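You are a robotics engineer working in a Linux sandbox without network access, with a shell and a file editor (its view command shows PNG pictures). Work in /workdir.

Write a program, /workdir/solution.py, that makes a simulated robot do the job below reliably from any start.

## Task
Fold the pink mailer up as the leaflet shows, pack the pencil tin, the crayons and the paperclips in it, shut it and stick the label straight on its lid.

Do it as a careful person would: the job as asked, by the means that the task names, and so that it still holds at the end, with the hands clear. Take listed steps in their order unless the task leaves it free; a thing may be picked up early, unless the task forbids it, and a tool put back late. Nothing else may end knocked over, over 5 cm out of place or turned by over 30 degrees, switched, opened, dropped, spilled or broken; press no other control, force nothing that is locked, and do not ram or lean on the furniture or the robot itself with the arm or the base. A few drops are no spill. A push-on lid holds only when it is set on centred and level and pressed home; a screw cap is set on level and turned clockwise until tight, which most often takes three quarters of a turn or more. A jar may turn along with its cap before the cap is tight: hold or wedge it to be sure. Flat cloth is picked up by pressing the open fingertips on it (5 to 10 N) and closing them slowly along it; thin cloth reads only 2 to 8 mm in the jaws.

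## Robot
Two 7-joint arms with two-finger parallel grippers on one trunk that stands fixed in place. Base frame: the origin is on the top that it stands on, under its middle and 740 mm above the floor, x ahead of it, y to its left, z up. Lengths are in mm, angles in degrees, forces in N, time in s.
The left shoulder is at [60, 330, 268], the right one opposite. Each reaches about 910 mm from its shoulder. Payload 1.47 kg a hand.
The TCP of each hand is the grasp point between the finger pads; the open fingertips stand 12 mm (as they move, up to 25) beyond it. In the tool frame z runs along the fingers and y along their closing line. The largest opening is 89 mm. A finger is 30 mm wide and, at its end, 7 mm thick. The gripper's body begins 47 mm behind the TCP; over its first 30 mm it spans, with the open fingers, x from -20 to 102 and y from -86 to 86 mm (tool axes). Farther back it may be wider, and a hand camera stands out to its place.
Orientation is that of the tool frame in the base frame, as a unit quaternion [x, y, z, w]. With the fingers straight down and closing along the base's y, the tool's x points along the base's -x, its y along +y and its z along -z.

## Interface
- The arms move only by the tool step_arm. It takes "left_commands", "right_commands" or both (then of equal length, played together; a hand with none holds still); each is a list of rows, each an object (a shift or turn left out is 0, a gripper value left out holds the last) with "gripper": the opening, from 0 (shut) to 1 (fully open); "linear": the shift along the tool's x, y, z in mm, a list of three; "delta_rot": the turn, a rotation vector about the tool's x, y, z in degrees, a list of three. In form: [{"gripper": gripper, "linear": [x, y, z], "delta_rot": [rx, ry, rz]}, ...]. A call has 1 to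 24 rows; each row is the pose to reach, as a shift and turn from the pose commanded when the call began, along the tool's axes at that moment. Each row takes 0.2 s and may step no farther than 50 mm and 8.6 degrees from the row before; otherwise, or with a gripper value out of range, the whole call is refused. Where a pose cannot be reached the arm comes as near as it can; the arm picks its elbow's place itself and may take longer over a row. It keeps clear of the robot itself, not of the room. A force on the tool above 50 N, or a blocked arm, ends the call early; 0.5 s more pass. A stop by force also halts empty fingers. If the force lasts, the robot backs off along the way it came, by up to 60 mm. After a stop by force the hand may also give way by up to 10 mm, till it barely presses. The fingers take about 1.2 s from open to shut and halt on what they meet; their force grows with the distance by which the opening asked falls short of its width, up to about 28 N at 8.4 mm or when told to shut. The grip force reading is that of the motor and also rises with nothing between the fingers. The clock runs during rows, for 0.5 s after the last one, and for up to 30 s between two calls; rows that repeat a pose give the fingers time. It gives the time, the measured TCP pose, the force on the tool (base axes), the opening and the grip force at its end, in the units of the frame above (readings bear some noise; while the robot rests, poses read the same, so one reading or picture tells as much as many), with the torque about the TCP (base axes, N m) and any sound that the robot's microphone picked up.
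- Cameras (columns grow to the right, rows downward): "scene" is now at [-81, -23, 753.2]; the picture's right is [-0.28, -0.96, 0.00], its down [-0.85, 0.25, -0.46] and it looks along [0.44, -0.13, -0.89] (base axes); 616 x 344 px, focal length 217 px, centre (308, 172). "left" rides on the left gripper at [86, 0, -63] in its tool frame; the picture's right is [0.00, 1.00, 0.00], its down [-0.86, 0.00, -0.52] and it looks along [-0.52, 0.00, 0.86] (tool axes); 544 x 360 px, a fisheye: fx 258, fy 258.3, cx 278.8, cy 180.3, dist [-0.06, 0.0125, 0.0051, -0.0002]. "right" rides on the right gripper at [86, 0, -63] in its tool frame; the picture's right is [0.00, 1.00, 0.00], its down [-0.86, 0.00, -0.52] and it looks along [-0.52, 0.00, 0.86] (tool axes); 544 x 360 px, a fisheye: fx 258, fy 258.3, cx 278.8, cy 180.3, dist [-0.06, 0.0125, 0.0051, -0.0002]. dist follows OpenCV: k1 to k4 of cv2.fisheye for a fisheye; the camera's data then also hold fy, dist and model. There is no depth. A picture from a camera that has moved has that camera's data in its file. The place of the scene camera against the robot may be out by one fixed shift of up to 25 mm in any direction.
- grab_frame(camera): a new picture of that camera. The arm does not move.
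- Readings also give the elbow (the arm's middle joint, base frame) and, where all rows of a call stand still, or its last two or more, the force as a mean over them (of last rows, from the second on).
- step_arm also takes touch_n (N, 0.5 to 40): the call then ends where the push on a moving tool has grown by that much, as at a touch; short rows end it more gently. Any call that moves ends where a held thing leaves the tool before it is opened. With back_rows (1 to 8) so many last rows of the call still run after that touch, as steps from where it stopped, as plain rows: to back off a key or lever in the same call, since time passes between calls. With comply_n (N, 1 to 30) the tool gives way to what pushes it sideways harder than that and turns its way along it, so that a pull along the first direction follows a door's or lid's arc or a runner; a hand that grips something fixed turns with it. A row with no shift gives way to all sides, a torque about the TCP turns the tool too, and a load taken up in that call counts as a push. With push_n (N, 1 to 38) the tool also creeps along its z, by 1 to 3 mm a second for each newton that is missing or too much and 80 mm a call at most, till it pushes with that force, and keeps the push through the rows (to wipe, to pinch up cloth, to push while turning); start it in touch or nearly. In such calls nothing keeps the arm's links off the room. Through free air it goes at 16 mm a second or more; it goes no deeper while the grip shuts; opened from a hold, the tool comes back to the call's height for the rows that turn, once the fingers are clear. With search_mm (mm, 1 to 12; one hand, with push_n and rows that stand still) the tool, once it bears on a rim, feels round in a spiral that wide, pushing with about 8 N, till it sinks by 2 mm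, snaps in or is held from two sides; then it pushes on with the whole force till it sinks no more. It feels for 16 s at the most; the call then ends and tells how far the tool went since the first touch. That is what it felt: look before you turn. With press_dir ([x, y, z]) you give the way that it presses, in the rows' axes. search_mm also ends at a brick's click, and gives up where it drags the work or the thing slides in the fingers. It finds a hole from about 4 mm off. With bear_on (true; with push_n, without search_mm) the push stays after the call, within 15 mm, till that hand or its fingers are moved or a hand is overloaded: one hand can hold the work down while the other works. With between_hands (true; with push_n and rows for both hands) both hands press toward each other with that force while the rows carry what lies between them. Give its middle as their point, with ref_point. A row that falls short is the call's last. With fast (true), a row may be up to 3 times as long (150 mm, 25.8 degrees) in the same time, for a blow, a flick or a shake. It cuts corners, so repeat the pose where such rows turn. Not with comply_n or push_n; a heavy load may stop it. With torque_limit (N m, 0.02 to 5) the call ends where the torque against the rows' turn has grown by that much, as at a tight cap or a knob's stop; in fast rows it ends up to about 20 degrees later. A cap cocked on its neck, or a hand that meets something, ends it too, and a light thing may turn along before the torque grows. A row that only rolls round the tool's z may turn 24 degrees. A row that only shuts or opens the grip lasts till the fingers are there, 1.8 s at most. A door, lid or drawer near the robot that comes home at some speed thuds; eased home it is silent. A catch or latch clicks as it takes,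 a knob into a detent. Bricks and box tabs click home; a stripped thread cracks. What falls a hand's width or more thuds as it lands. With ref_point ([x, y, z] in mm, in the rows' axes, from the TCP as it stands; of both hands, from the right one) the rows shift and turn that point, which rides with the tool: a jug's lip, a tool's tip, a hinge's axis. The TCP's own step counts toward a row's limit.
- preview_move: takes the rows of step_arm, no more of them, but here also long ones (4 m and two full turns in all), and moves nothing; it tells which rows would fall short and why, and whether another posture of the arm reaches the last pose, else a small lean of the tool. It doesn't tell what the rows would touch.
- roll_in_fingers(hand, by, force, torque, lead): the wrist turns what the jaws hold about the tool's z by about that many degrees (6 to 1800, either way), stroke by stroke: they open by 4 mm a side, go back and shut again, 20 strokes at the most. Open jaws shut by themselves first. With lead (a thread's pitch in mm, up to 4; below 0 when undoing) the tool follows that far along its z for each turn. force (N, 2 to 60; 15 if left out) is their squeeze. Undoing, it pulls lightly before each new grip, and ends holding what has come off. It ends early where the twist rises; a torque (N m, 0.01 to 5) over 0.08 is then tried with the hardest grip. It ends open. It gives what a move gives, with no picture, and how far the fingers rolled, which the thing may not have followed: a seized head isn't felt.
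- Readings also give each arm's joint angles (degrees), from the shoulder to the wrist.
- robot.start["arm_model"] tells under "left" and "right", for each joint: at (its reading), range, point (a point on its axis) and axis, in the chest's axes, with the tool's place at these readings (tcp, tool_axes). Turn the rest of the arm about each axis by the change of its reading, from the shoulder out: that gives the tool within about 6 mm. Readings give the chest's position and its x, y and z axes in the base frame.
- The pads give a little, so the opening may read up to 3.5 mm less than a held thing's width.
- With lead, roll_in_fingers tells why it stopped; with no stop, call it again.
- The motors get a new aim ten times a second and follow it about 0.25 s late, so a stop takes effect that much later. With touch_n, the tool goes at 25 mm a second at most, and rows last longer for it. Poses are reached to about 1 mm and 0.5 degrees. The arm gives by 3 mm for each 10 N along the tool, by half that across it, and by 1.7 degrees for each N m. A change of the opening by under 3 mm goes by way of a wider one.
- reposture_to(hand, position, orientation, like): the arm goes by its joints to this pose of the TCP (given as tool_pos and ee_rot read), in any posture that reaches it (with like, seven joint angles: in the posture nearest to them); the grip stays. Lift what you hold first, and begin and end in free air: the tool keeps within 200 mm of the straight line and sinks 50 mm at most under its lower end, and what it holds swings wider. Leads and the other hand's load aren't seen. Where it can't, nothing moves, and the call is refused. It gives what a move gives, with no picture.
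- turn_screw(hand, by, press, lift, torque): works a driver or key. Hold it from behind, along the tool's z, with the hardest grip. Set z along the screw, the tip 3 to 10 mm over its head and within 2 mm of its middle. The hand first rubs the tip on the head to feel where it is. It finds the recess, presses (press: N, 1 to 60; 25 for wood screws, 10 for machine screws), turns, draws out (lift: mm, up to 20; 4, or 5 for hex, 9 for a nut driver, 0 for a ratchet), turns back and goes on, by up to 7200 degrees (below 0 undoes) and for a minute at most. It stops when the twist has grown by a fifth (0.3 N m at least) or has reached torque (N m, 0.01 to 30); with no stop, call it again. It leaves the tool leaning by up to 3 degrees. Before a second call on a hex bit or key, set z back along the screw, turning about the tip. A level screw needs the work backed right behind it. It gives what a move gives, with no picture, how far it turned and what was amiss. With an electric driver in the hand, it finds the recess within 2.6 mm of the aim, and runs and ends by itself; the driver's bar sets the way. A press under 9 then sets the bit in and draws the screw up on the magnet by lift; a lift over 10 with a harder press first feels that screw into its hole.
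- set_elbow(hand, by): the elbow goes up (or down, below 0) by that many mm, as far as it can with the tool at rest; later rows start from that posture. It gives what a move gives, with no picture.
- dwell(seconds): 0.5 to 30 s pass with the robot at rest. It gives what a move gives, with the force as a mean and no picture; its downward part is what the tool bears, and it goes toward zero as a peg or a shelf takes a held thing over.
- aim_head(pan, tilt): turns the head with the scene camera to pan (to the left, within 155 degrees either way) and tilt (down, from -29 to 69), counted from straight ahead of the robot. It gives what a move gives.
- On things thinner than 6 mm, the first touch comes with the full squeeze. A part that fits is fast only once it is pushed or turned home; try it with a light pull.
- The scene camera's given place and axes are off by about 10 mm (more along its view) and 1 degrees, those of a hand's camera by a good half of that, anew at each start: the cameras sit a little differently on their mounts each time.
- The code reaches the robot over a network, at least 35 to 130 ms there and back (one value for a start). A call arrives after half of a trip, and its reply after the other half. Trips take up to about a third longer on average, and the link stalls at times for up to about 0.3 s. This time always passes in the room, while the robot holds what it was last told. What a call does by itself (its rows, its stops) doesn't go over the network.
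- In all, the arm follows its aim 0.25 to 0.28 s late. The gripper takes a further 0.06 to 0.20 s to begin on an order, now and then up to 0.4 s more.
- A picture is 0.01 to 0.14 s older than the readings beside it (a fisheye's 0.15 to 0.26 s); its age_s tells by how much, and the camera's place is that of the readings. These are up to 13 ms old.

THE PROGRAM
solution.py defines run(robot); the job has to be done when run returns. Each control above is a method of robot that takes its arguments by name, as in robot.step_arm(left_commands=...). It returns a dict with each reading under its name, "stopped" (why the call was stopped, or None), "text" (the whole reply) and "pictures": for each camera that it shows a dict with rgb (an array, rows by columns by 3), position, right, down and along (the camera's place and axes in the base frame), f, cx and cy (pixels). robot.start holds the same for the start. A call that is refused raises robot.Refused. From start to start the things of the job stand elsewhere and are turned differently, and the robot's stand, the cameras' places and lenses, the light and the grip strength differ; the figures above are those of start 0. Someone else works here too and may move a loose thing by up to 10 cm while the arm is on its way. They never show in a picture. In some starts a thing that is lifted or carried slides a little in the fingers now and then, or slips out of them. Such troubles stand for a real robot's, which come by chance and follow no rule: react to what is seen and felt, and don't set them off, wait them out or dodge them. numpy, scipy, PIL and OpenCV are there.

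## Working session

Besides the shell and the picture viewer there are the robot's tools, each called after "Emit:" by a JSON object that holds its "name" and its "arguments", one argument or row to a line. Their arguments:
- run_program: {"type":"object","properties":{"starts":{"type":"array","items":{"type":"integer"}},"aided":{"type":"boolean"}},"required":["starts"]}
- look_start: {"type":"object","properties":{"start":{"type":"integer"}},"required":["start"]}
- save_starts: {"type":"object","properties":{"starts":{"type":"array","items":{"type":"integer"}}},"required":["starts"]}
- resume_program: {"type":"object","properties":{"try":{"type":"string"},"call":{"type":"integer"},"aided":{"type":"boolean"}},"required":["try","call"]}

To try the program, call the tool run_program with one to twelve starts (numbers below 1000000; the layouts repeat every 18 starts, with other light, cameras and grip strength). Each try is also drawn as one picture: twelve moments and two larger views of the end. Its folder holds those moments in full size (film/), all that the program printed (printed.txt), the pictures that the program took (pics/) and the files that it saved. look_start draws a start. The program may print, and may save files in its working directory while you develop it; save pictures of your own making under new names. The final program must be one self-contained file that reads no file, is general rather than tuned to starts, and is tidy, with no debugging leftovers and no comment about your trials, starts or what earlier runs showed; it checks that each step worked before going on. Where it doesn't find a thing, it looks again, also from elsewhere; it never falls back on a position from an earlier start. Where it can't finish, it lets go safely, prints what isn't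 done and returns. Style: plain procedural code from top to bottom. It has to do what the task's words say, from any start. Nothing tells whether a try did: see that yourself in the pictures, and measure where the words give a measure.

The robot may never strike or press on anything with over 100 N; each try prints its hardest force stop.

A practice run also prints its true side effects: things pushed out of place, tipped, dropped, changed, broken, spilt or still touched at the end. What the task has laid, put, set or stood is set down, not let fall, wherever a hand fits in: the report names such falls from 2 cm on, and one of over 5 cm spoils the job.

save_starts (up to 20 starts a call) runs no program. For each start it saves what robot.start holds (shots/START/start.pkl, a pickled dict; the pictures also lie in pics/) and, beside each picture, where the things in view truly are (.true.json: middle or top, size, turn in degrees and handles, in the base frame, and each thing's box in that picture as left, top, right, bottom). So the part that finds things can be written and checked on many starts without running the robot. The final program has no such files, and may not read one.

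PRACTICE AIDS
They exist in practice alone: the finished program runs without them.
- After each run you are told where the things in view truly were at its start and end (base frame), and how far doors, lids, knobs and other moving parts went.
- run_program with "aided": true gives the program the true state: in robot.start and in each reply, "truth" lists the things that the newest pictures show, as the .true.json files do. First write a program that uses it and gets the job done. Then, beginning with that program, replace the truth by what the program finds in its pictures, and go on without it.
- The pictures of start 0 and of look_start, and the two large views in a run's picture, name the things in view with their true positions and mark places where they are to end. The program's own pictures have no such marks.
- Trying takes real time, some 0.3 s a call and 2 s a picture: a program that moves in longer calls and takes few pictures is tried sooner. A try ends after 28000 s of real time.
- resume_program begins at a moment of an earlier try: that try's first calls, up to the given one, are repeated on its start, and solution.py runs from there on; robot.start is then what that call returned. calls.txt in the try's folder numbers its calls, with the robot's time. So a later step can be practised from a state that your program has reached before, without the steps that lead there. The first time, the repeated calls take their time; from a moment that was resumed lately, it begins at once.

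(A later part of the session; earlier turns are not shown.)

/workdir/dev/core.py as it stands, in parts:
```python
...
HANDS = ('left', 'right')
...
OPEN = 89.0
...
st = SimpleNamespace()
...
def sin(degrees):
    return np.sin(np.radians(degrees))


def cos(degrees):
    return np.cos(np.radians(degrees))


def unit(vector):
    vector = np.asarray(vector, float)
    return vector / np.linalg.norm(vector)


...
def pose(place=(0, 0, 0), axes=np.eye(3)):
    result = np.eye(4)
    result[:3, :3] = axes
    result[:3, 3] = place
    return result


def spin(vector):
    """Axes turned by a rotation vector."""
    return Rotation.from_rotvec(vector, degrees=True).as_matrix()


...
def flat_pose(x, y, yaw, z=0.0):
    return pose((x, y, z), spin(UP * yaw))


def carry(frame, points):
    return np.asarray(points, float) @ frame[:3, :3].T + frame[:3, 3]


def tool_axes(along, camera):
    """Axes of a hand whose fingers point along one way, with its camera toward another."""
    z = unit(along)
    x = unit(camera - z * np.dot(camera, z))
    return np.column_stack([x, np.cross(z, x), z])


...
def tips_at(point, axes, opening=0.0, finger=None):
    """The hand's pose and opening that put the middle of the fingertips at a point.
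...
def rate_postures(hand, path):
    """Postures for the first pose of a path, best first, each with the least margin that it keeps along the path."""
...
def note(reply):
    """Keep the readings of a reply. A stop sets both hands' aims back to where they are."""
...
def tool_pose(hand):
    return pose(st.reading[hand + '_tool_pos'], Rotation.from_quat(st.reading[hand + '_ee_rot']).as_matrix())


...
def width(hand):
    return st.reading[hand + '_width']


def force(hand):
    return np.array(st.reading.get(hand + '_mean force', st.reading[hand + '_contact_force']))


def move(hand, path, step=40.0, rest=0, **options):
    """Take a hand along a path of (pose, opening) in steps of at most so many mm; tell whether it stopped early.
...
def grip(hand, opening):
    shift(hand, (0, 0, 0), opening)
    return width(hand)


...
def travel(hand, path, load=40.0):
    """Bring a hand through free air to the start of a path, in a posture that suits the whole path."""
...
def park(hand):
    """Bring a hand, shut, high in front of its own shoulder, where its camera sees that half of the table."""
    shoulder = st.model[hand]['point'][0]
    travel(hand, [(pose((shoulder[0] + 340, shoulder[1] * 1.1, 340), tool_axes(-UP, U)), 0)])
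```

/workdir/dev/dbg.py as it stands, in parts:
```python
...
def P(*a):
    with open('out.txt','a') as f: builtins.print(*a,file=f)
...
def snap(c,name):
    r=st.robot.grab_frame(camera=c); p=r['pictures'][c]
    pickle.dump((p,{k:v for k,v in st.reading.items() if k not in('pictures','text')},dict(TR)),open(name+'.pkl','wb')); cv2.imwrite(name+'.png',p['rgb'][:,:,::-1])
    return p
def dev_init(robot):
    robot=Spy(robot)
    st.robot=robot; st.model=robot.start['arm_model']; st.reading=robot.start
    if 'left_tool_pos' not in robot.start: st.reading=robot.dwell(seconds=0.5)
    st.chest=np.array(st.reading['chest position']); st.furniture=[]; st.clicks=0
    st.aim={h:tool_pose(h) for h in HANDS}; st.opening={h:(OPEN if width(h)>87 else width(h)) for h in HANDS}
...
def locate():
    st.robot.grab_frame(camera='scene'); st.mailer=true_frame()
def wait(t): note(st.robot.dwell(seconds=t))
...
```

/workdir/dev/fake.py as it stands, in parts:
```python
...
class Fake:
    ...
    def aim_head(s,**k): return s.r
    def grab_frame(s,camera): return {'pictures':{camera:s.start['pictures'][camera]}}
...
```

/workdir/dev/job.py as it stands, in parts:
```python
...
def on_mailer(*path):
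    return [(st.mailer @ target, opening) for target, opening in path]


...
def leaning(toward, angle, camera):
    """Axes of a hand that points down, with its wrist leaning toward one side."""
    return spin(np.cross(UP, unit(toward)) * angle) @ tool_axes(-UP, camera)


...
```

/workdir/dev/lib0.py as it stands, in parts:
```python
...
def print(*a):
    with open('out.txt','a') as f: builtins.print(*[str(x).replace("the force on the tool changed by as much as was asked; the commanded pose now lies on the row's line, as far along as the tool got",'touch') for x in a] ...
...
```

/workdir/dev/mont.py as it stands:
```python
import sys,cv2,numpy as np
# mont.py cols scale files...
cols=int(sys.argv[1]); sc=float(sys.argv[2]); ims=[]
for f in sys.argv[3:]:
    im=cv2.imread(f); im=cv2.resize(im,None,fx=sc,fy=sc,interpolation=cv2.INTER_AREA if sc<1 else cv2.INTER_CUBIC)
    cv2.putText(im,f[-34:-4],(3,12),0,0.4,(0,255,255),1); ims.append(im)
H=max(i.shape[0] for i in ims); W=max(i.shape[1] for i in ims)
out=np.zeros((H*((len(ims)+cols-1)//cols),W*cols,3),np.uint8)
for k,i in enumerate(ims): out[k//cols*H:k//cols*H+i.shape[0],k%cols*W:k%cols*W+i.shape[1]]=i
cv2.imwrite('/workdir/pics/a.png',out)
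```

```bash
cd /workdir
python - <<'E'
import json,glob
T={}
for f in glob.glob('shots/0/pics/*.true.json'):
    for t in json.load(open(f))['things']: T[t['name']]=t
for n in T:
    if 'mailer' not in n or 'inside' in n or n.endswith('lid') or 'tuck' in n: print(T[n])
E
ls pics | head -60; ls runs/00[4-9]* runs/01[0-3]* -d
```

```text
{'name': 'pencil tin', 'centre': [30.0, -553.0, 8.0], 'size': [125.0, 50.0, 16.0], 'yaw': -59.0, 'tilt': 0, 'foot_top_z': [0.0, 16.0]}
{'name': 'pink mailer inside', 'top': [270.0, -97.0, 3.0], 'size': [172.0, 101.0], 'yaw': 91.0}
{'name': 'crayons', 'centre': [338.0, -481.0, 9.0], 'size': [95.0, 48.0, 17.0], 'yaw': -88.0, 'tilt': 0, 'foot_top_z': [0.0, 17.0], 'box': [41, 78, 86, 117]}
{'name': 'paperclips', 'centre': [189.0, -430.0, 8.0], 'size': [75.0, 48.0, 16.0], 'yaw': 61.0, 'tilt': 0, 'foot_top_z': [0.0, 16.0], 'box': [43, -17, 103, 53]}
{'name': 'label', 'centre': [266.0, 286.0, 75.0], 'size': [100.0, 100.0, 0.0], 'yaw': 62.0, 'tilt': 0, 'foot_top_z': [74.0, 76.0], 'box': [447, -2, 532, 114]}
a.png
all0.png
all1.png
b.png
runs/004_start15
runs/005_start0
runs/006_start0
runs/007_start0
runs/008_start0
runs/009_start0
runs/010_start0
runs/011_start0
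runs/012_start0
runs/013_start0
```

```bash
cd /workdir && cat > /tmp/lab.py <<'E'
import sys,pickle,numpy as np
sys.path.insert(0,'/workdir'); sys.path.insert(0,'/workdir/dev')
import fake; from fake import S
S.rate_postures=fake._rp
S.dev_init(fake.Fake(0)); S.st.bulk=[]; S.st.mailer=np.eye(4)
for h in S.HANDS: S.park(h)
U,V,UP=np.eye(3)
L={0:(266,286,62),1:(89,185,112),2:(300,310,116),3:(97,487,99),4:(146,538,68),5:(282,275,103),6:(106,563,121),7:(155,480,77),8:(-1,157,86),9:(287,498,128),10:(207,564,82),11:(138,472,54),12:(126,480,76),13:(48,537,59),14:(94,139,76),15:(289,-464,-87),16:(23,141,54),17:(163,598,79)}
print('      '+' '.join(f'{a:>4}/{p:<3}' for a in (-90,-45,0,45,90) for p in (10,35,60)))
for k,(x,y,a) in L.items():
    F=S.flat_pose(x,y,a); S.st.furniture=[(F@S.pose((0,33,37)),(60,59,37),0)]
    row=[]
    for az in (-90,-45,0,45,90):
      for pitch in (10,35,60):
        best={}
        for h in S.HANDS:
          for c in (1,-1):
            ax=S.spin(UP*az)@S.leaning(-V,90-pitch,c*U)
            pt=np.array([np.sign(az)*30,-40,75.])
            path=[(F@S.tips_at(pt-b*ax[:,2],ax,25)[0],25) for b in (45,0)]
            m=S.rate_postures(h,path)[1].max(); best[h]=max(best.get(h,-99),m)
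        row.append(''.join(f'{min(best[h],99):4.0f}' if best[h]>-30 else '   .' for h in S.HANDS))
    print(f'{k:2}    '+'|'.join(row))
E
python /tmp/lab.py
```

```text
       -90/10   -90/35   -90/60   -45/10   -45/35   -45/60     0/10     0/35     0/60    45/10    45/35    45/60    90/10    90/35    90/60 
 0      50  16|  50  54|  59  60|  60  60|  60  60|  60  60|  60  60|  60  60|  60  60|  60   .|  60   .|  60   .|  50   .|  54   .|  60   .
 1      50  50|  54  54|  50  60|  60  60|  60  60|  43  60|  60   .|  37  60|  39  59|   0   .|  -8   .| -19   .|   .   .|   .   .|   .   .
 2      50  50|  54  54|  60  60|  60   .|  60   .|  60   .|  60   .|  60   .|  60   .|  60   .|  60   .|  60   .|  50   .|  54   .|  59   .
 3      -5  -5|  -8  -8|  -5  -5|  60  60|  43  60|  37   .|  60   .|  60   .|  43   .|  60   .|  60   .|  60   .|  50   .|  54   .|  57   .
 4       .   .|   .   .| -19 -19|  37  60|  43  47|  32  34|  60   .|  60   .|  52   .|  60   .|  60   .|  60   .|  50   .|  54   .|  60   .
 5      50  50|  54  54|  60  60|  60  60|  60  60|  60  60|  60   .|  60   .|  60   .|  60   .|  60   .|  60   .|  50   .|  54   .|  59   .
 6      37   .|  49   .|  42   .|  60   .|  60   .|  53   .|  60   .|  60   .|  60   .|  60   .|  60   .|  60   .|  50   .|  54   .|  60   .
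 7     -10 -10|  -9  -9|  -2  -2|  59  60|  47  60|  43  60|  60   .|  60   .|  46   .|  60   .|  60   .|  60   .|  50   .|  54   .|  60   .
 8       .   .| -22 -21|  -4  -4|  44  44|  45  45|  49  41|  60  60|  44  60|  41  56|  -6   .| -11 -23| -10 -10|   .   .|   .   .|   .   .
 9      50   .|  54   .|  60   .|  60   .|  60   .|  60   .|  60   .|  60   .|  60   .|  60   .|  60   .|  60   .|  50   .|  54   .|  60   .
10      36  40|  28  49|  35   .|  60   .|  54   .|  60   .|  60   .|  60   .|  60   .|  60   .|  60   .|  60   .|  50   .|  54   .|  60   .
11       .   .|   .   .|   .   .|  14  14|   4   4|  -3  -3|  60  60|  47  60|  40   .|  60   .|  60   .|  53   .|  50   .|  54   .|  58   .
12       .   .|   .   .|   .   .|  48  56|  47  50|  30  34|  60   .|  60   .|  46   .|  60   .|  60   .|  60   .|  50   .|  54   .|  59   .
13       .   .|   .   .| -20   .|   .   .|   .   .|   .   .|  47   .|  49   .|  35   .|  60   .|  60   .|  49   .|  50   .|  54   .|  60   .
14      14  10|  31  24|  60  33|  60  50|  60  60|  60  58|  60  60|  60  60|  49  60|  60   .|  46  60|  44  60|  10   .|  10   .|  16  21
15      50  38|  45  46|  60  35|   .   .|   .   .|  -6  -6|   .  37|   .  26|   .  29|   .  60|   .  60|   .  59|   .  50|   .  54|   .  60
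16       .   .|   .   .|   .   .| -14 -13| -12 -12|   8   8|  60  60|  60  60|  51  60|  60  60|  45  60|  41  60|  12   .|  12   .|  17  22
17     -13 -15| -13 -13|  27   .|  56   .|  60   .|  60   .|  60   .|  60   .|  60   .|  60   .|  60   .|  60   .|  50   .|  54   .|  60   .
```

```bash
cd /workdir && python - <<'E'
import cv2,glob
import numpy as np
print(sorted(glob.glob('runs/004_start15/*.png'))[:20])
E
ls runs/014_start2; cat dev/cam.py
```

```text
['runs/004_start15/film.png']
cal_left0.pkl
cal_left0.png
cal_left1.pkl
cal_left1.png
cal_left2.pkl
cal_left2.png
cal_right0.pkl
cal_right0.png
cal_right1.pkl
cal_right1.png
cal_right2.pkl
cal_right2.png
calls.txt
film
film.png
log.pkl
out.txt
park_left.pkl
park_left.png
park_right.pkl
park_right.png
pics
printed.txt
scene.pkl
scene.png
solution.py
import numpy as np,cv2,pickle
def project(p,X):
    X=np.asarray(X,float); d=X-p['position']; x=d@p['right']; y=d@p['down']; z=d@p['along']
    if 'dist' in p:
        r=np.hypot(x,y)+1e-9; t=np.arctan2(r,z); k=p['dist']; td=t*(1+k[0]*t**2+k[1]*t**4+k[2]*t**6+k[3]*t**8)
        return np.stack([p['f']*td*x/r+p['cx'],p['fy']*td*y/r+p['cy']],-1)
    z=np.maximum(z,1e-3)
    return np.stack([p['f']*x/z+p['cx'],p['f']*y/z+p['cy']],-1)
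def rect(p,o,ex,ey,xr,yr,s,grid=0):
    xs=np.arange(xr[0],xr[1],1/s); ys=np.arange(yr[0],yr[1],1/s)
    X=np.array(o,float)+xs[None,:,None]*np.array(ex,float)+ys[:,None,None]*np.array(ey,float)
    uv=project(p,X).astype(np.float32); im=cv2.remap(np.ascontiguousarray(p['rgb'][:,:,::-1]),uv[...,0],uv[...,1],cv2.INTER_CUBIC)
    if grid:
        im=np.clip(255*(im/255.)**0.7*1.1,0,255).astype(np.uint8); ov=im.copy()
        for x in range(int(np.ceil(xr[0]/grid))*grid,xr[1],grid):
            c=int((x-xr[0])*s); cv2.line(ov,(c,0),(c,9999),(255,255,0),1); cv2.putText(im,str(x),(c+1,10),0,0.35,(0,255,255)); cv2.putText(ov,str(x),(c+1,10),0,0.35,(0,255,255))
        for y in range(int(np.ceil(yr[0]/grid))*grid,yr[1],grid):
            c=int((y-yr[0])*s); cv2.line(ov,(0,c),(9999,c),(255,255,0),1); cv2.putText(im,str(y),(0,c-1),0,0.35,(0,255,255)); cv2.putText(ov,str(y),(0,c-1),0,0.35,(0,255,255))
        im=cv2.addWeighted(im,0.75,ov,0.25,0)
    return im
```

```bash
cd /workdir && ls runs/004_start15/pics | head -30; cat > dev/x4.py <<'E'
def lab(tag):
    st.robot.grab_frame(camera='right') if 0 else None
    t=TR.get('label'); q=S_(t)
    P(f"#{st.robot.n} {tag}",q,'F',(st.mailer[:3,:3].T@force('left')).round(1),'w',width('left'))
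def S_(t): return (carry(np.linalg.inv(st.mailer),t['centre']).round(0).tolist(),t['yaw'],t['tilt'],t['foot_top_z'],t['size'],t['t']==st.robot.t)
def view(point,frm):
    look=unit(np.array(point)-frm); down=unit(-UP-look*(-UP@look))
    x=-0.86*down-0.52*look; z=-0.52*down+0.86*look
    ax=tool_axes(z,x); return pose(np.array(frm)-ax@[86,0,-63],ax),OPEN
def main():
    st.bulk=[]
    for h in sorted(HANDS,key=lambda h:-abs(tool_pose(h)[1,3])): park(h)
    note(st.robot.aim_head(pan=15,tilt=65)); locate(); M=st.mailer
    t=TR['label']; st.mailer=F=flat_pose(*t['centre'][:2],t['yaw'])
    st.furniture=[(F@pose((0,33,37)),(60,59,37),0)]
    def at(v,z,pitch,opening): return on_mailer(tips_at((0,v,z),leaning(-V,90-pitch,U),opening))[0]
    travel('right',[view(carry(F,(0,-20,90)),carry(F,(-230,-20,200)))])
    travel('left',[at(-100,130,20,24),at(-32,75,20,24),at(-32,160,30,0)])
    move('left',[at(-75,75,20,24),at(-32,75,20,24)],rest=2); snap('right','a0'); lab('at')
    grip('left',0); snap('right','a1'); snap('left','b1'); lab('gripped')
    for i,(v,z) in enumerate(((-32,85),(-28,100),(-20,120),(-10,145),(-10,180))):
        move('left',[at(v,z,20,0)],step=5,rest=3); snap('right',f'a{2+i}'); lab(f'up{z}')
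    move('left',[at(-80,140,0,0)],rest=4); snap('right','a7'); snap('left','b7'); lab('level')
    st.mailer=M@pose((0,-75,0))
    travel('right',[view(carry(st.mailer,(0,-10,10)),carry(st.mailer,(-230,-20,170)))])
    travel('left',[at(-32,130,30,0),at(-32,10,30,0)])
    for i,(z,p) in enumerate(((75,30),(55,30),(35,30),(20,25),(10,22))):
        move('left',[at(-32,z,p,0)],step=8,rest=3); snap('right',f'c{i}'); lab(f'down{z}')
    move('left',[at(-32,14,22,8)],rest=4); snap('right','c5'); lab('open')
    move('left',[at(-45,14,22,8)],step=3,rest=3); snap('right','c6'); lab('out')
    move('left',[at(-80,16,22,8)],step=4,rest=3); snap('right','c7'); lab('out2'); wait(2); lab('end')
E
./b core job dbg x4; python dev/fake.py 0 | cut -c1-150 | head -8
```

```text
000_left.json
000_left.png
000_right.json
000_right.png
000_scene.json
000_scene.png
002_right.json
002_right.png
006_left.json
006_left.png
008_left.json
008_left.png
010_left.json
010_left.png
012_left.json
012_left.png
014_left.json
014_left.png
016_left.json
016_left.png
17:56:08
park right [ 400. -363.  340.] [ -5. -27.  -0. 124.  -0.  83.  -5.] margin 60
park left [400. 363. 340.] [ -5. -27.  -0. 124.  -0.  83.  -5.] margin 60
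main right [209. 136. 121.] [ -5.  69.  57. 155. 152.  91. 123.] margin 39
main left [375. 228. 139.] [ 23.  39.  -1.  92.  -6. 118.  85.] margin 60
main right [ 371. -267.   80.] [ -82.   49.   49.  137.   32.   70. -148.] margin 48
main left [402. -94. 142.] [ 36.  68.  -2.  38.  39. 123. 132.] margin 35
#12 at ([0.0, -0.0, 75.0], 62.0, 0, [74.0, 76.0], [100.0, 100.0, 0.0], True) F [  0. -12.   0.] w 24.0
#15 gripped ([0.0, -0.0, 75.0], 62.0, 0, [74.0, 76.0], [100.0, 100.0, 0.0], True) F [  0. -12.   0.] w 3
```

Emit:
{"name": "run_program", "arguments": {
  "starts": [0],
  "aided": true
}}

```text
start 0: the program ran to its end; ended at 61 s after 47 calls; force stops 1, the hardest at 50 N; side effects: none; picture: runs/045_start0/film.png
truly, at the start (base frame, mm): pink mailer middle [274.0, -97.0, 2.0], turned 91.0 degrees; pencil tin middle [30.0, -553.0, 8.0], turned -59.0 degrees; pink mailer inside top [270.0, -97.0, 3.0], turned 91.0 degrees; crayons middle [338.0, -481.0, 9.0], turned -88.0 degrees; paperclips middle [189.0, -430.0, 8.0], turned 61.0 degrees; label middle [266.0, 286.0, 75.0], turned 62.0 degrees; pink mailer front wall middle [376.0, -94.0, 2.0], turned to 0.0 degrees (shut 90.0, open 0.0); pink mailer right front ear middle [371.0, 39.0, 2.0], turned to -0.0 degrees (shut 90.0, open 0.0); pink mailer right outer wall middle [271.0, 49.0, 2.0], turned to -0.0 degrees (shut 90.0, open 0.0); pink mailer left front ear middle [378.0, -228.0, 2.0], turned to -0.0 degrees (shut 90.0, open 0.0); pink mailer right wall top middle [270.0, 90.0, 2.0], turned to 0.0 degrees (shut 90.0, open 0.0); pink mailer right inner wall middle [269.0, 130.0, 2.0], turned to 0.0 degrees (shut 90.0, open 0.0); pink mailer left outer wall middle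 [278.0, -243.0, 2.0], turned to -0.0 degrees (shut 90.0, open 0.0); pink mailer back wall middle [173.0, -100.0, 2.0], turned to -0.0 degrees (shut 90.0, open 0.0); pink mailer right back ear middle [171.0, 34.0, 2.0], turned to 0.0 degrees (shut 90.0, open 0.0); pink mailer left wall top middle [279.0, -284.0, 2.0], turned to 0.0 degrees (shut 90.0, open 0.0)
truly, at the end (base frame, mm): pink mailer middle [274.0, -97.0, 2.0], turned 91.0 degrees; pencil tin middle [30.0, -553.0, 8.0], turned -59.0 degrees; pink mailer inside top [270.0, -97.0, 3.0], turned 91.0 degrees; crayons middle [338.0, -481.0, 9.0], turned -88.0 degrees; paperclips middle [189.0, -430.0, 8.0], turned 61.0 degrees; label middle [354.0, 223.0, 75.0], turned 40.0 degrees; pink mailer front wall middle [376.0, -94.0, 2.0], turned to 0.0 degrees (shut 90.0, open 0.0); pink mailer left front ear middle [378.0, -228.0, 2.0], turned to -0.0 degrees (shut 90.0, open 0.0); pink mailer left wall top middle [279.0, -284.0, 2.0], turned to 0.0 degrees (shut 90.0, open 0.0); pink mailer left outer wall middle [278.0, -243.0, 2.0], turned to -0.0 degrees (shut 90.0, open 0.0); pink mailer left inner wall middle [280.0, -324.0, 2.0], turned to 0.0 degrees (shut 90.0, open 0.0); pink mailer right front ear middle [371.0, 39.0, 2.0], turned to -0.0 degrees (shut 90.0, open 0.0); pink mailer right outer wall middle [271.0, 49.0, 2.0], turned to -0.0 degrees (shut 90.0, open 0.0); pink mailer left back ear middle [178.0, -233.0, 2.0], turned to 0.0 degrees (shut 90.0, open 0.0); pink mailer right wall top middle [270.0, 90.0, 2.0], turned to 0.0 degrees (shut 90.0, open 0.0); pink mailer back wall middle [173.0, -100.0, 2.0], turned to -0.0 degrees (shut 90.0, open 0.0)
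truly, parts that move: pink mailer front wall turns from 90 (shut) to 0 (open) degrees: 0 at the start, 0 to 0 on the way, 0 at the end; pink mailer right front ear turns from 90 (shut) to 0 (open) degrees: -0 at the start, -0 to -0 on the way, -0 at the end; pink mailer right outer wall turns from 90 (shut) to 0 (open) degrees: -0 at the start, -0 to -0 on the way, -0 at the end; pink mailer left front ear turns from 90 (shut) to 0 (open) degrees: -0 at the start, -0 to -0 on the way, -0 at the end; pink mailer right wall top turns from 90 (shut) to 0 (open) degrees: 0 at the start, 0 to 0 on the way, 0 at the end; pink mailer right inner wall turns from 90 (shut) to 0 (open) degrees: 0 at the start, 0 to 0 on the way, 0 at the end; pink mailer left outer wall turns from 90 (shut) to 0 (open) degrees: -0 at the start, -0 to -0 on the way, -0 at the end; pink mailer back wall turns from 90 (shut) to 0 (open) degrees: -0 at the start, -0 to -0 on the way, -0 at the end
```

```bash
cd /workdir && ./o +1 0 200; cd runs/045_start0; python ../../dev/mont.py 4 0.7 a?.png c?.png; cd ../..; ls pics runs/045_start0/pics | head -8
```

```text
17:57
runs/045_start0
#12 at ([0, -0, 75], 62, 0, [74, 76], [100, 100, 0], True) F [-0.   0.6 -0] w 23.9
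#15 gripped ([0, -0, 80], 62, 0, [74, 85], [100, 100, 0], True) F [-0.1  1.1  7] w 0.8
#17 up85 ([0, -0, 82], 62, 0, [75, 89], [100, 100, 0], True) F [ -1.7   2.  -11] w 0.4
#19 up100 ([1, 5, 91], 62, 8, [80, 103], [100, 100, 0], True) F [ -0.4   4.7 -14] w 0.8
#21 up120 ([1, 12, 104], 62, 21, [85, 122], [100, 100, 0], True) F [ -0.4   3.8 -16] w 0.8
#23 up145 ([1, 14, 117], 62, 41, [84, 150], [100, 100, 0], True) F [ -0.1   1.3 -18] w 5.3
#25 up180 ([6, 4, 133], 59, 55, [85, 182], [100, 100, 0], True) F [  0.    0.1 -21] w 3.0
  #26 STOP stopped in row 5 (left hand): the force on the tool passed its limit at 50 N (the readings are from after the stop); the commanded
#28 level ([-19, -98, 92], 40, 0, [74, 109], [100, 100, 0], True) F [ -5.6 -32.   13] w 0.0
#32 down75 ([318, -14, 75], 40, 0, [74, 76], [100, 100, 0], True) F [ 0.1  0.  -0. ] w 0.0
#34 down55 ([318, -14, 75], 40, 0, [74, 76], [100, 100, 0], True) F [ 0.  -0.1 -0. ] w 0.0
#36 down35 ([318, -14, 75], 40, 0, [74, 76], [100, 100, 0], True) F [-0.1 -0.2  0] w 0.0
  #37 EXTRA {'left hand out of reach, approached as far as the arm can': 'row 2 (row 2: the arm is stretched; short by 5.0 mm and 1.0 degrees)'}
#38 down20 ([318, -14, 75], 40, 0, [74, 76], [100, 100, 0], True) F [-0.7 -0.6  0] w 0.0
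  #39 EXTRA {'left hand out of reach, approached as far as the arm can': 'row 1 (row 1: the arm is stretched; short by 6.0 mm and 2.0 degrees)'}
#40 down10 ([318, -14, 75], 40, 0, [74, 76], [100, 100, 0], True) F [ 0.1  0.8 -0] w 0.0
  #41 EXTRA {'left hand out of reach, approached as far as the arm can': 'row 1 (row 1: the arm is stretched; short by 15.0 mm and 5.0 degrees)'}
#42 open ([318, -14, 75], 40, 0, [74, 76], [100, 100, 0], True) F [-0.5 -0.4 -0] w 8.0
  #43 EXTRA {'left hand out of reach, approached as far as the arm can': 'row 2 (row 2: the arm is stretched; short by 5.0 mm and 1.0 degrees)'}
#44 out ([318, -14, 75], 40, 0, [74, 76], [100, 100, 0], True) F [-0.3  0.3 -0] w 8.0
  #45 EXTRA {'left hand out of reach, approached as far as the arm can': 'row 1 (row 1: the arm is stretched; short by 3.0 mm and 0.0 degrees)'}
#46 out2 ([318, -14, 75], 40, 0, [74, 76], [100, 100, 0], True) F [-0.4  0.   0] w 8.0
#47 end ([318, -14, 75], 40, 0, [74, 76], [100, 100, 0], True) F [ 0.1  0.1 -0] w 8.0
end 60.5 real 60 cpu 1
pics:
a.png
all0.png
all1.png
b.png

runs/045_start0/pics:
000_left.json
```

```bash
cd /workdir && python dev/mont.py 3 0.85 runs/045_start0/a[0-7].png runs/045_start0/b1.png
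```

```text
(no output)
```

View /workdir/pics/a.png

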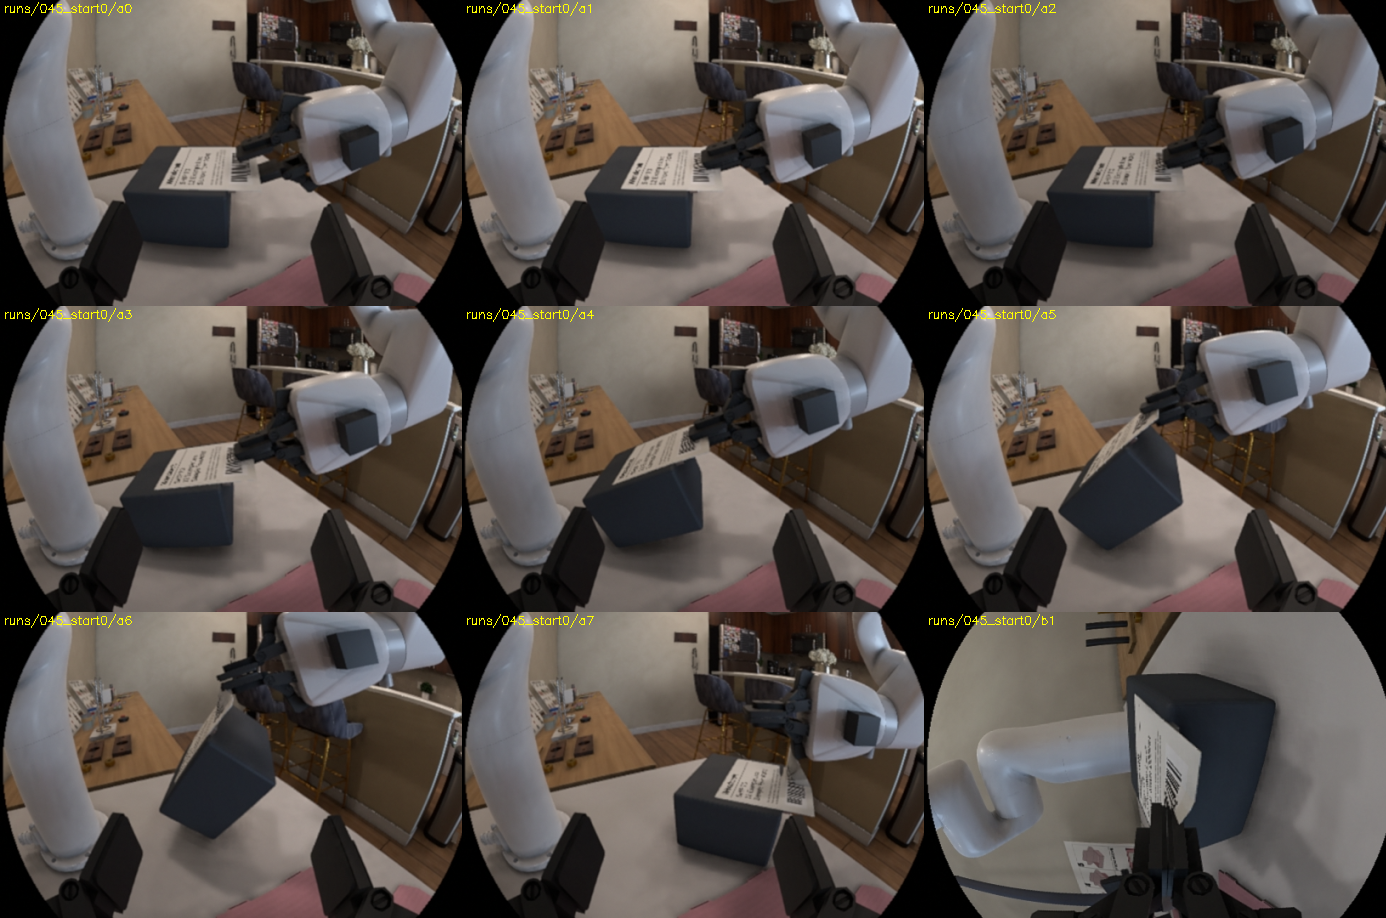

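```bash
cd /workdir && python - <<'E'
import cv2,numpy as np
def c(n,x,y,w=160,h=120,s=3):
    im=cv2.imread(f'runs/045_start0/{n}.png')[y:y+h,x:x+w]; im=(255*(im/255.)**0.6).astype(np.uint8)
    return cv2.resize(im,(480,360),interpolation=cv2.INTER_CUBIC)
cv2.imwrite('pics/a.png',np.vstack([np.hstack([c('a0',220,140),c('a2',220,140),c('a4',200,110)]),np.hstack([c('a5',170,80),c('a6',190,40),c('a7',270,90)]),np.hstack([c('b1',180,60,320,240),c('b7',120,60,320,240),c('a3',200,120)])]))
E
```

```text
(no output)
```

View /workdir/pics/a.png

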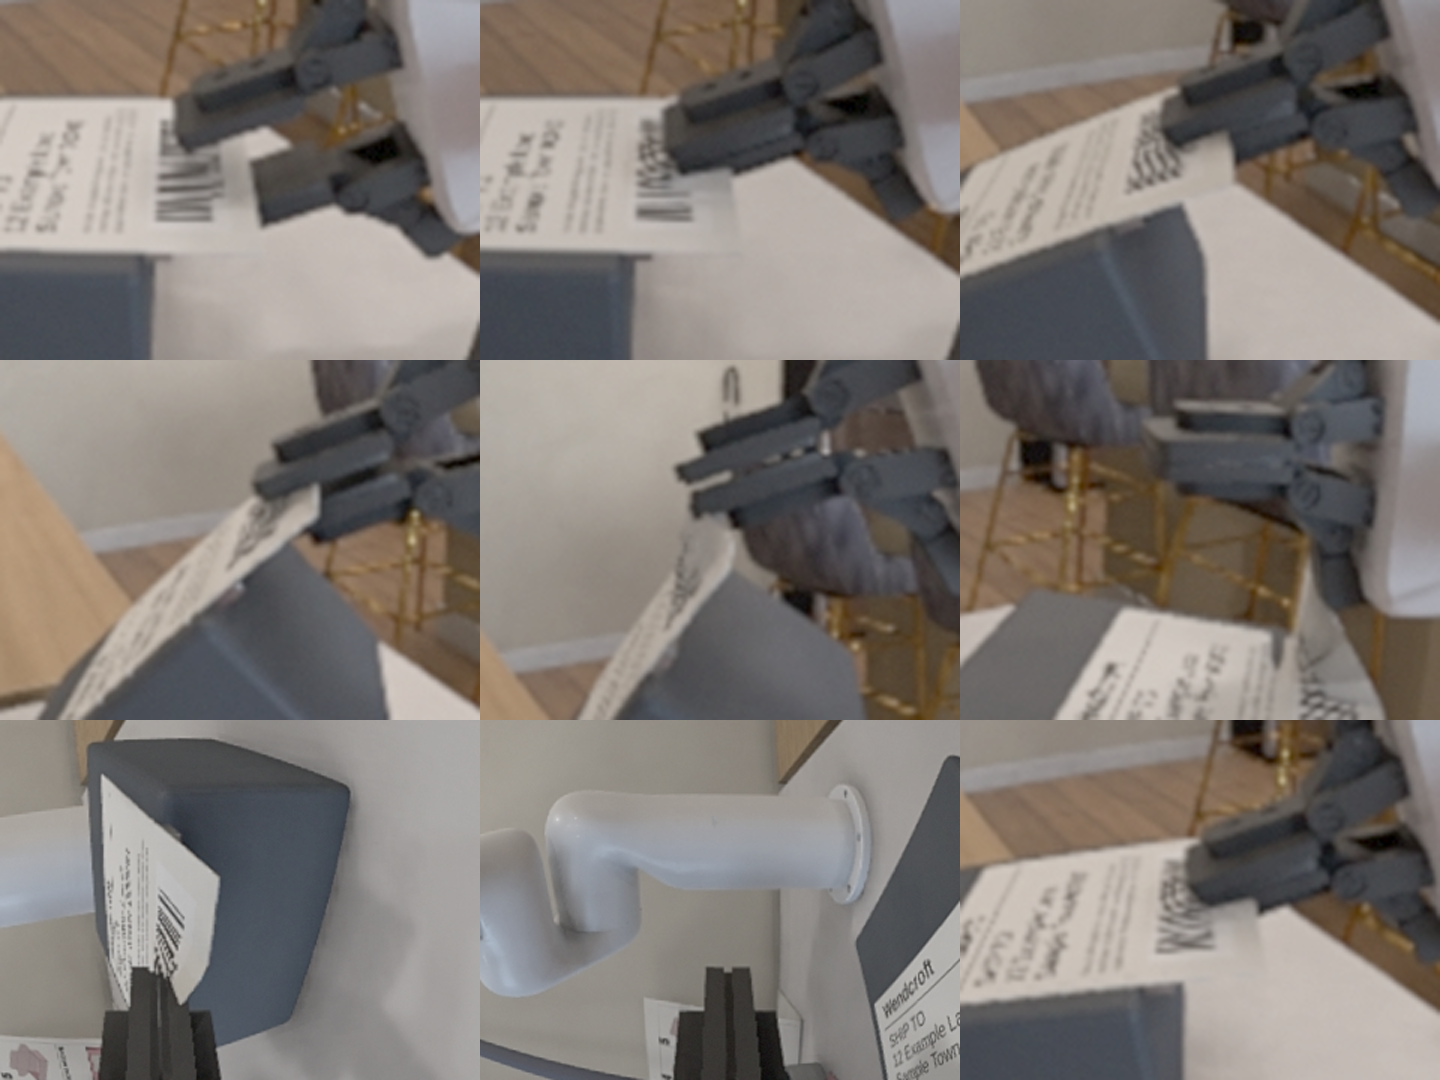

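```bash
cd /workdir
python - <<'E'
s=open('dev/x4.py').read()
a=s.index("    travel('left',[at(-100")
s=s[:a]+'''    def seg(v,z,pitch,opening,gap=9): return at(v-gap*cos(pitch),z+gap*sin(pitch),pitch,opening)
    travel('left',[at(-100,130,20,24),at(-32,75,20,24),at(-32,90,90,0),at(50,190,90,0)])
    move('left',[at(-75,75,15,24),seg(-25,75,15,24)],rest=2); lab('at')
    grip('left',0); lab('gripped')
    for i,p in enumerate((40,65,90)):
        move('left',[seg(-25,75,q,0) for q in np.linspace(p-20,p,5)],rest=3); lab(f'turn{p}')
    snap('right','a0')
    for i,d in enumerate((3,6,10,18,25,35,50,62,75,85)):
        move('left',[seg(-25+max(d-6,0),75+d,90,0)],step=4,rest=3)
        if i%2: snap('right',f'a{1+i//2}')
        lab(f'peel{d}')
        if force('left')[2]<-10: break
    move('left',[at(50,200,90,0),at(0,170,45,0)],rest=4); snap('right','a6'); lab('45')
    move('left',[at(-60,150,0,0)],rest=6); snap('right','a7'); snap('left','b7'); lab('level')
    st.mailer=M@pose((60,-75,0))
    travel('right',[view(carry(st.mailer,(0,-10,10)),carry(st.mailer,(-230,-20,170)))])
    travel('left',[at(-32,140,35,0),at(-32,10,35,0)])
    for i,(z,p) in enumerate(((85,35),(65,35),(45,35),(25,35),(12,35))):
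        move('left',[at(-32,z,p,0)],step=8,rest=3); snap('right',f'c{i}'); lab(f'down{z}')
    move('left',[at(-32,16,35,8)],rest=4); snap('right','c5'); lab('open')
    move('left',[at(-45,16,35,8)],step=3,rest=3); snap('right','c6'); lab('out')
    move('left',[at(-70,18,40,8)],step=4,rest=3); snap('right','c7'); lab('out2'); wait(2); lab('end')
'''
open('dev/x4.py','w').write(s)
E
./b core job dbg x4; python dev/fake.py 0 | cut -c1-150 | head -6
```

```text
17:58:58
park right [ 400. -363.  340.] [ -5. -27.  -0. 124.  -0.  83.  -5.] margin 60
park left [400. 363. 340.] [ -5. -27.  -0. 124.  -0.  83.  -5.] margin 60
main right [209. 136. 121.] [ -5.  69.  57. 155. 152.  91. 123.] margin 39
main left [375. 228. 139.] [ 23.  39.  -1.  92.  -6. 118.  85.] margin 16
main right [ 370. -207.   80.] [ -73.   46.   49.  142.   43.   64. -154.] margin 36
main left [399. -34. 154.] [ 33.  48.  -0.  67.  30. 112. 123.] margin 43
```

Emit:
{"name": "run_program", "arguments": {
  "starts": [0],
  "aided": true
}}

```text
start 0: the program ran to its end; ended at 76 s after 52 calls; force stops 6, the hardest at 67 N; side effects: order label is still touched; picture: runs/046_start0/film.png
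truly, at the start (base frame, mm): pink mailer middle [274.0, -97.0, 2.0], turned 91.0 degrees; pencil tin middle [30.0, -553.0, 8.0], turned -59.0 degrees; pink mailer inside top [270.0, -97.0, 3.0], turned 91.0 degrees; crayons middle [338.0, -481.0, 9.0], turned -88.0 degrees; paperclips middle [189.0, -430.0, 8.0], turned 61.0 degrees; label middle [266.0, 286.0, 75.0], turned 62.0 degrees; pink mailer front wall middle [376.0, -94.0, 2.0], turned to 0.0 degrees (shut 90.0, open 0.0); pink mailer right front ear middle [371.0, 39.0, 2.0], turned to -0.0 degrees (shut 90.0, open 0.0); pink mailer right outer wall middle [271.0, 49.0, 2.0], turned to -0.0 degrees (shut 90.0, open 0.0); pink mailer left front ear middle [378.0, -228.0, 2.0], turned to -0.0 degrees (shut 90.0, open 0.0); pink mailer right wall top middle [270.0, 90.0, 2.0], turned to 0.0 degrees (shut 90.0, open 0.0); pink mailer right inner wall middle [269.0, 130.0, 2.0], turned to 0.0 degrees (shut 90.0, open 0.0); pink mailer left outer wall middle [278.0, -243.0, 2.0], turned to -0.0 degrees (shut 90.0, open 0.0); pink mailer back wall middle [173.0, -100.0, 2.0], turned to -0.0 degrees (shut 90.0, open 0.0); pink mailer right back ear middle [171.0, 34.0, 2.0], turned to 0.0 degrees (shut 90.0, open 0.0); pink mailer left wall top middle [279.0, -284.0, 2.0], turned to 0.0 degrees (shut 90.0, open 0.0)
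truly, at the end (base frame, mm): pink mailer middle [256.0, -157.0, 2.0], turned 82.0 degrees; pencil tin middle [30.0, -553.0, 8.0], turned -59.0 degrees; pink mailer inside top [252.0, -156.0, 3.0], turned 82.0 degrees; crayons middle [338.0, -481.0, 9.0], turned -88.0 degrees; paperclips middle [178.0, -454.0, 8.0], turned 77.0 degrees; label middle [360.0, -33.0, 78.0], turned -6.0 degrees; label feeder middle [364.0, 0.0, 40.0], turned -6.0 degrees; pink mailer front wall middle [356.0, -171.0, 2.0], turned to -0.1 degrees (shut 90.0, open 0.0); pink mailer right front ear middle [373.0, -38.0, 2.0], turned to -0.1 degrees (shut 90.0, open 0.0); pink mailer left front ear middle [337.0, -303.0, 2.0], turned to 0.1 degrees (shut 90.0, open 0.0); pink mailer right outer wall middle [276.0, -12.0, 2.0], turned to -0.1 degrees (shut 90.0, open 0.0); pink mailer right wall top middle [281.0, 28.0, 2.0], turned to -0.1 degrees (shut 90.0, open 0.0); pink mailer left outer wall middle [236.0, -301.0, 2.0], turned to -0.1 degrees (shut 90.0, open 0.0); pink mailer right inner wall middle [287.0, 68.0, 2.0], turned to 0.2 degrees (shut 90.0, open 0.0); pink mailer left wall top middle [230.0, -342.0, 2.0], turned to 0.1 degrees (shut 90.0, open 0.0); pink mailer back wall middle [155.0, -143.0, 2.0], turned to -0.2 degrees (shut 90.0, open 0.0)
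truly, parts that move: pink mailer front wall turns from 90 (shut) to 0 (open) degrees: 0 at the start, -0.3 to 0 on the way, -0.1 at the end; pink mailer right front ear turns from 90 (shut) to 0 (open) degrees: -0 at the start, -0.3 to -0 on the way, -0.1 at the end; pink mailer right outer wall turns from 90 (shut) to 0 (open) degrees: -0 at the start, -0.2 to -0 on the way, -0.1 at the end; pink mailer left front ear turns from 90 (shut) to 0 (open) degrees: -0 at the start, -0 to 0.1 on the way, 0.1 at the end; pink mailer right wall top turns from 90 (shut) to 0 (open) degrees: 0 at the start, -0.2 to 0 on the way, -0.1 at the end; pink mailer right inner wall turns from 90 (shut) to 0 (open) degrees: 0 at the start, 0 to 0.3 on the way, 0.2 at the end; pink mailer left outer wall turns from 90 (shut) to 0 (open) degrees: -0 at the start, -0.1 to -0 on the way, -0.1 at the end; pink mailer back wall turns from 90 (shut) to 0 (open) degrees: -0 at the start, -0.2 to -0 on the way, -0.2 at the end
```

```bash
cd /workdir && ./o +1 0 200; python dev/mont.py 4 0.7 runs/046_start0/a?.png runs/046_start0/c?.png
```

```text
18:01
runs/046_start0
#11 at ([0, -0, 75], 62, 0, [74, 76], [100, 100, 0], True) F [ 0.1  0.1 -0] w 24.0
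#12 gripped ([0, -0, 79], 62, 0, [74, 84], [100, 100, 0], True) F [0.2 0.3 3] w 0.1
#13 turn40 ([0, -0, 85], 62, 0, [74, 95], [100, 100, 0], True) F [-0.4  3.1 13] w 1.2
#14 turn65 ([0, -0, 88], 62, 0, [74, 102], [100, 100, 0], True) F [-1.3  4.9 17] w 3.1
#15 turn90 ([0, -0, 91], 62, 0, [74, 107], [100, 100, 0], True) F [-2.7 10.7 21] w 4.7
#17 peel3 ([0, -0, 91], 62, 0, [74, 108], [100, 100, 0], True) F [-1.  11.  16] w 3.8
#19 peel6 ([0, -0, 92], 62, 0, [74, 109], [100, 100, 0], True) F [-1.8 12.1 12. ] w 1.8
#20 peel10 ([0, -0, 92], 62, 0, [74, 109], [100, 100, 0], True) F [-1.   7.   2] w 0.5
#22 peel18 ([-1, 4, 96], 62, 3, [77, 115], [100, 100, 0], True) F [ 3.6 -3.8 -8. ] w 0.5
#23 peel25 ([-1, 10, 101], 62, 7, [80, 122], [100, 100, 0], True) F [ 1.1 -4.6 -6] w 0.5
#25 peel35 ([-1, 20, 108], 62, 13, [83, 132], [100, 100, 0], True) F [-0.9 -3.6 -6] w 0.5
#26 peel50 ([-1, 36, 115], 61, 23, [85, 145], [100, 100, 0], True) F [  1.9   0.6 -12] w 0.5
#28 45 ([-0, 21, 140], 62, 50, [100, 180], [100, 100, 0], True) F [ -0.1  -0.3 -21] w 2.4
#31 level ([9, -36, 121], 53, 49, [82, 161], [100, 100, 0], True) F [ 7.6 -4.7  1] w 7.7
  #33 STOP stopped (left hand): the held thing left the tool; the commanded pose is now the measured one
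#37 down85 ([5, -11, 78], -6, 0, [77, 79], [100, 100, 0], True) F [ 0.1 -0.1  0] w 0.0
#39 down65 ([5, -12, 79], -6, 1, [77, 80], [100, 100, 0], True) F [11.2  6.8 41] w 0.0
  #40 STOP stopped in row 2 (left hand): the force on the tool passed its limit at 61 N (the readings are from after the stop); the commanded
#41 down45 ([5, -12, 78], -6, 0, [77, 79], [100, 100, 0], True) F [ 1.3 -0.4  3] w 0.0
  #42 STOP stopped in row 5 (left hand): the force on the tool passed its limit at 67 N (the readings are from after the stop); the commanded
#43 down25 ([4, -12, 78], -6, 0, [77, 79], [100, 100, 0], True) F [2.9 1.  4] w 0.0
  #44 STOP stopped in row 5 (left hand): the force on the tool passed its limit at 65 N (the readings are from after the stop); the commanded
#45 down12 ([4, -12, 78], -6, 0, [77, 79], [100, 100, 0], True) F [2.1 1.8 5] w 0.0
  #46 STOP stopped in row 2 (left hand): the force on the tool passed its limit at 59 N (the readings are from after the stop); the commanded
#47 open ([4, -12, 79], -7, 0, [77, 80], [100, 100, 0], True) F [3.  1.8 5] w 7.1
  #48 STOP stopped in row 9 (left hand): the force on the tool passed its limit at 55 N (the readings are from after the stop); the commanded
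#49 out ([3, -13, 79], -7, 0, [77, 80], [100, 100, 0], True) F [1.2 2.3 5] w 27.6
  #50 STOP stopped in row 8 (left hand): the force on the tool passed its limit at 54 N (the readings are from after the stop); the commanded
#51 out2 ([2, -13, 78], -6, 0, [77, 80], [100, 100, 0], True) F [2.1 2.2 6] w 18.9
#52 end ([2, -13, 78], -6, 0, [77, 79], [100, 100, 0], True) F [0.4 0.1 3] w 15.2
end 75.7 real 89 cpu 1
```

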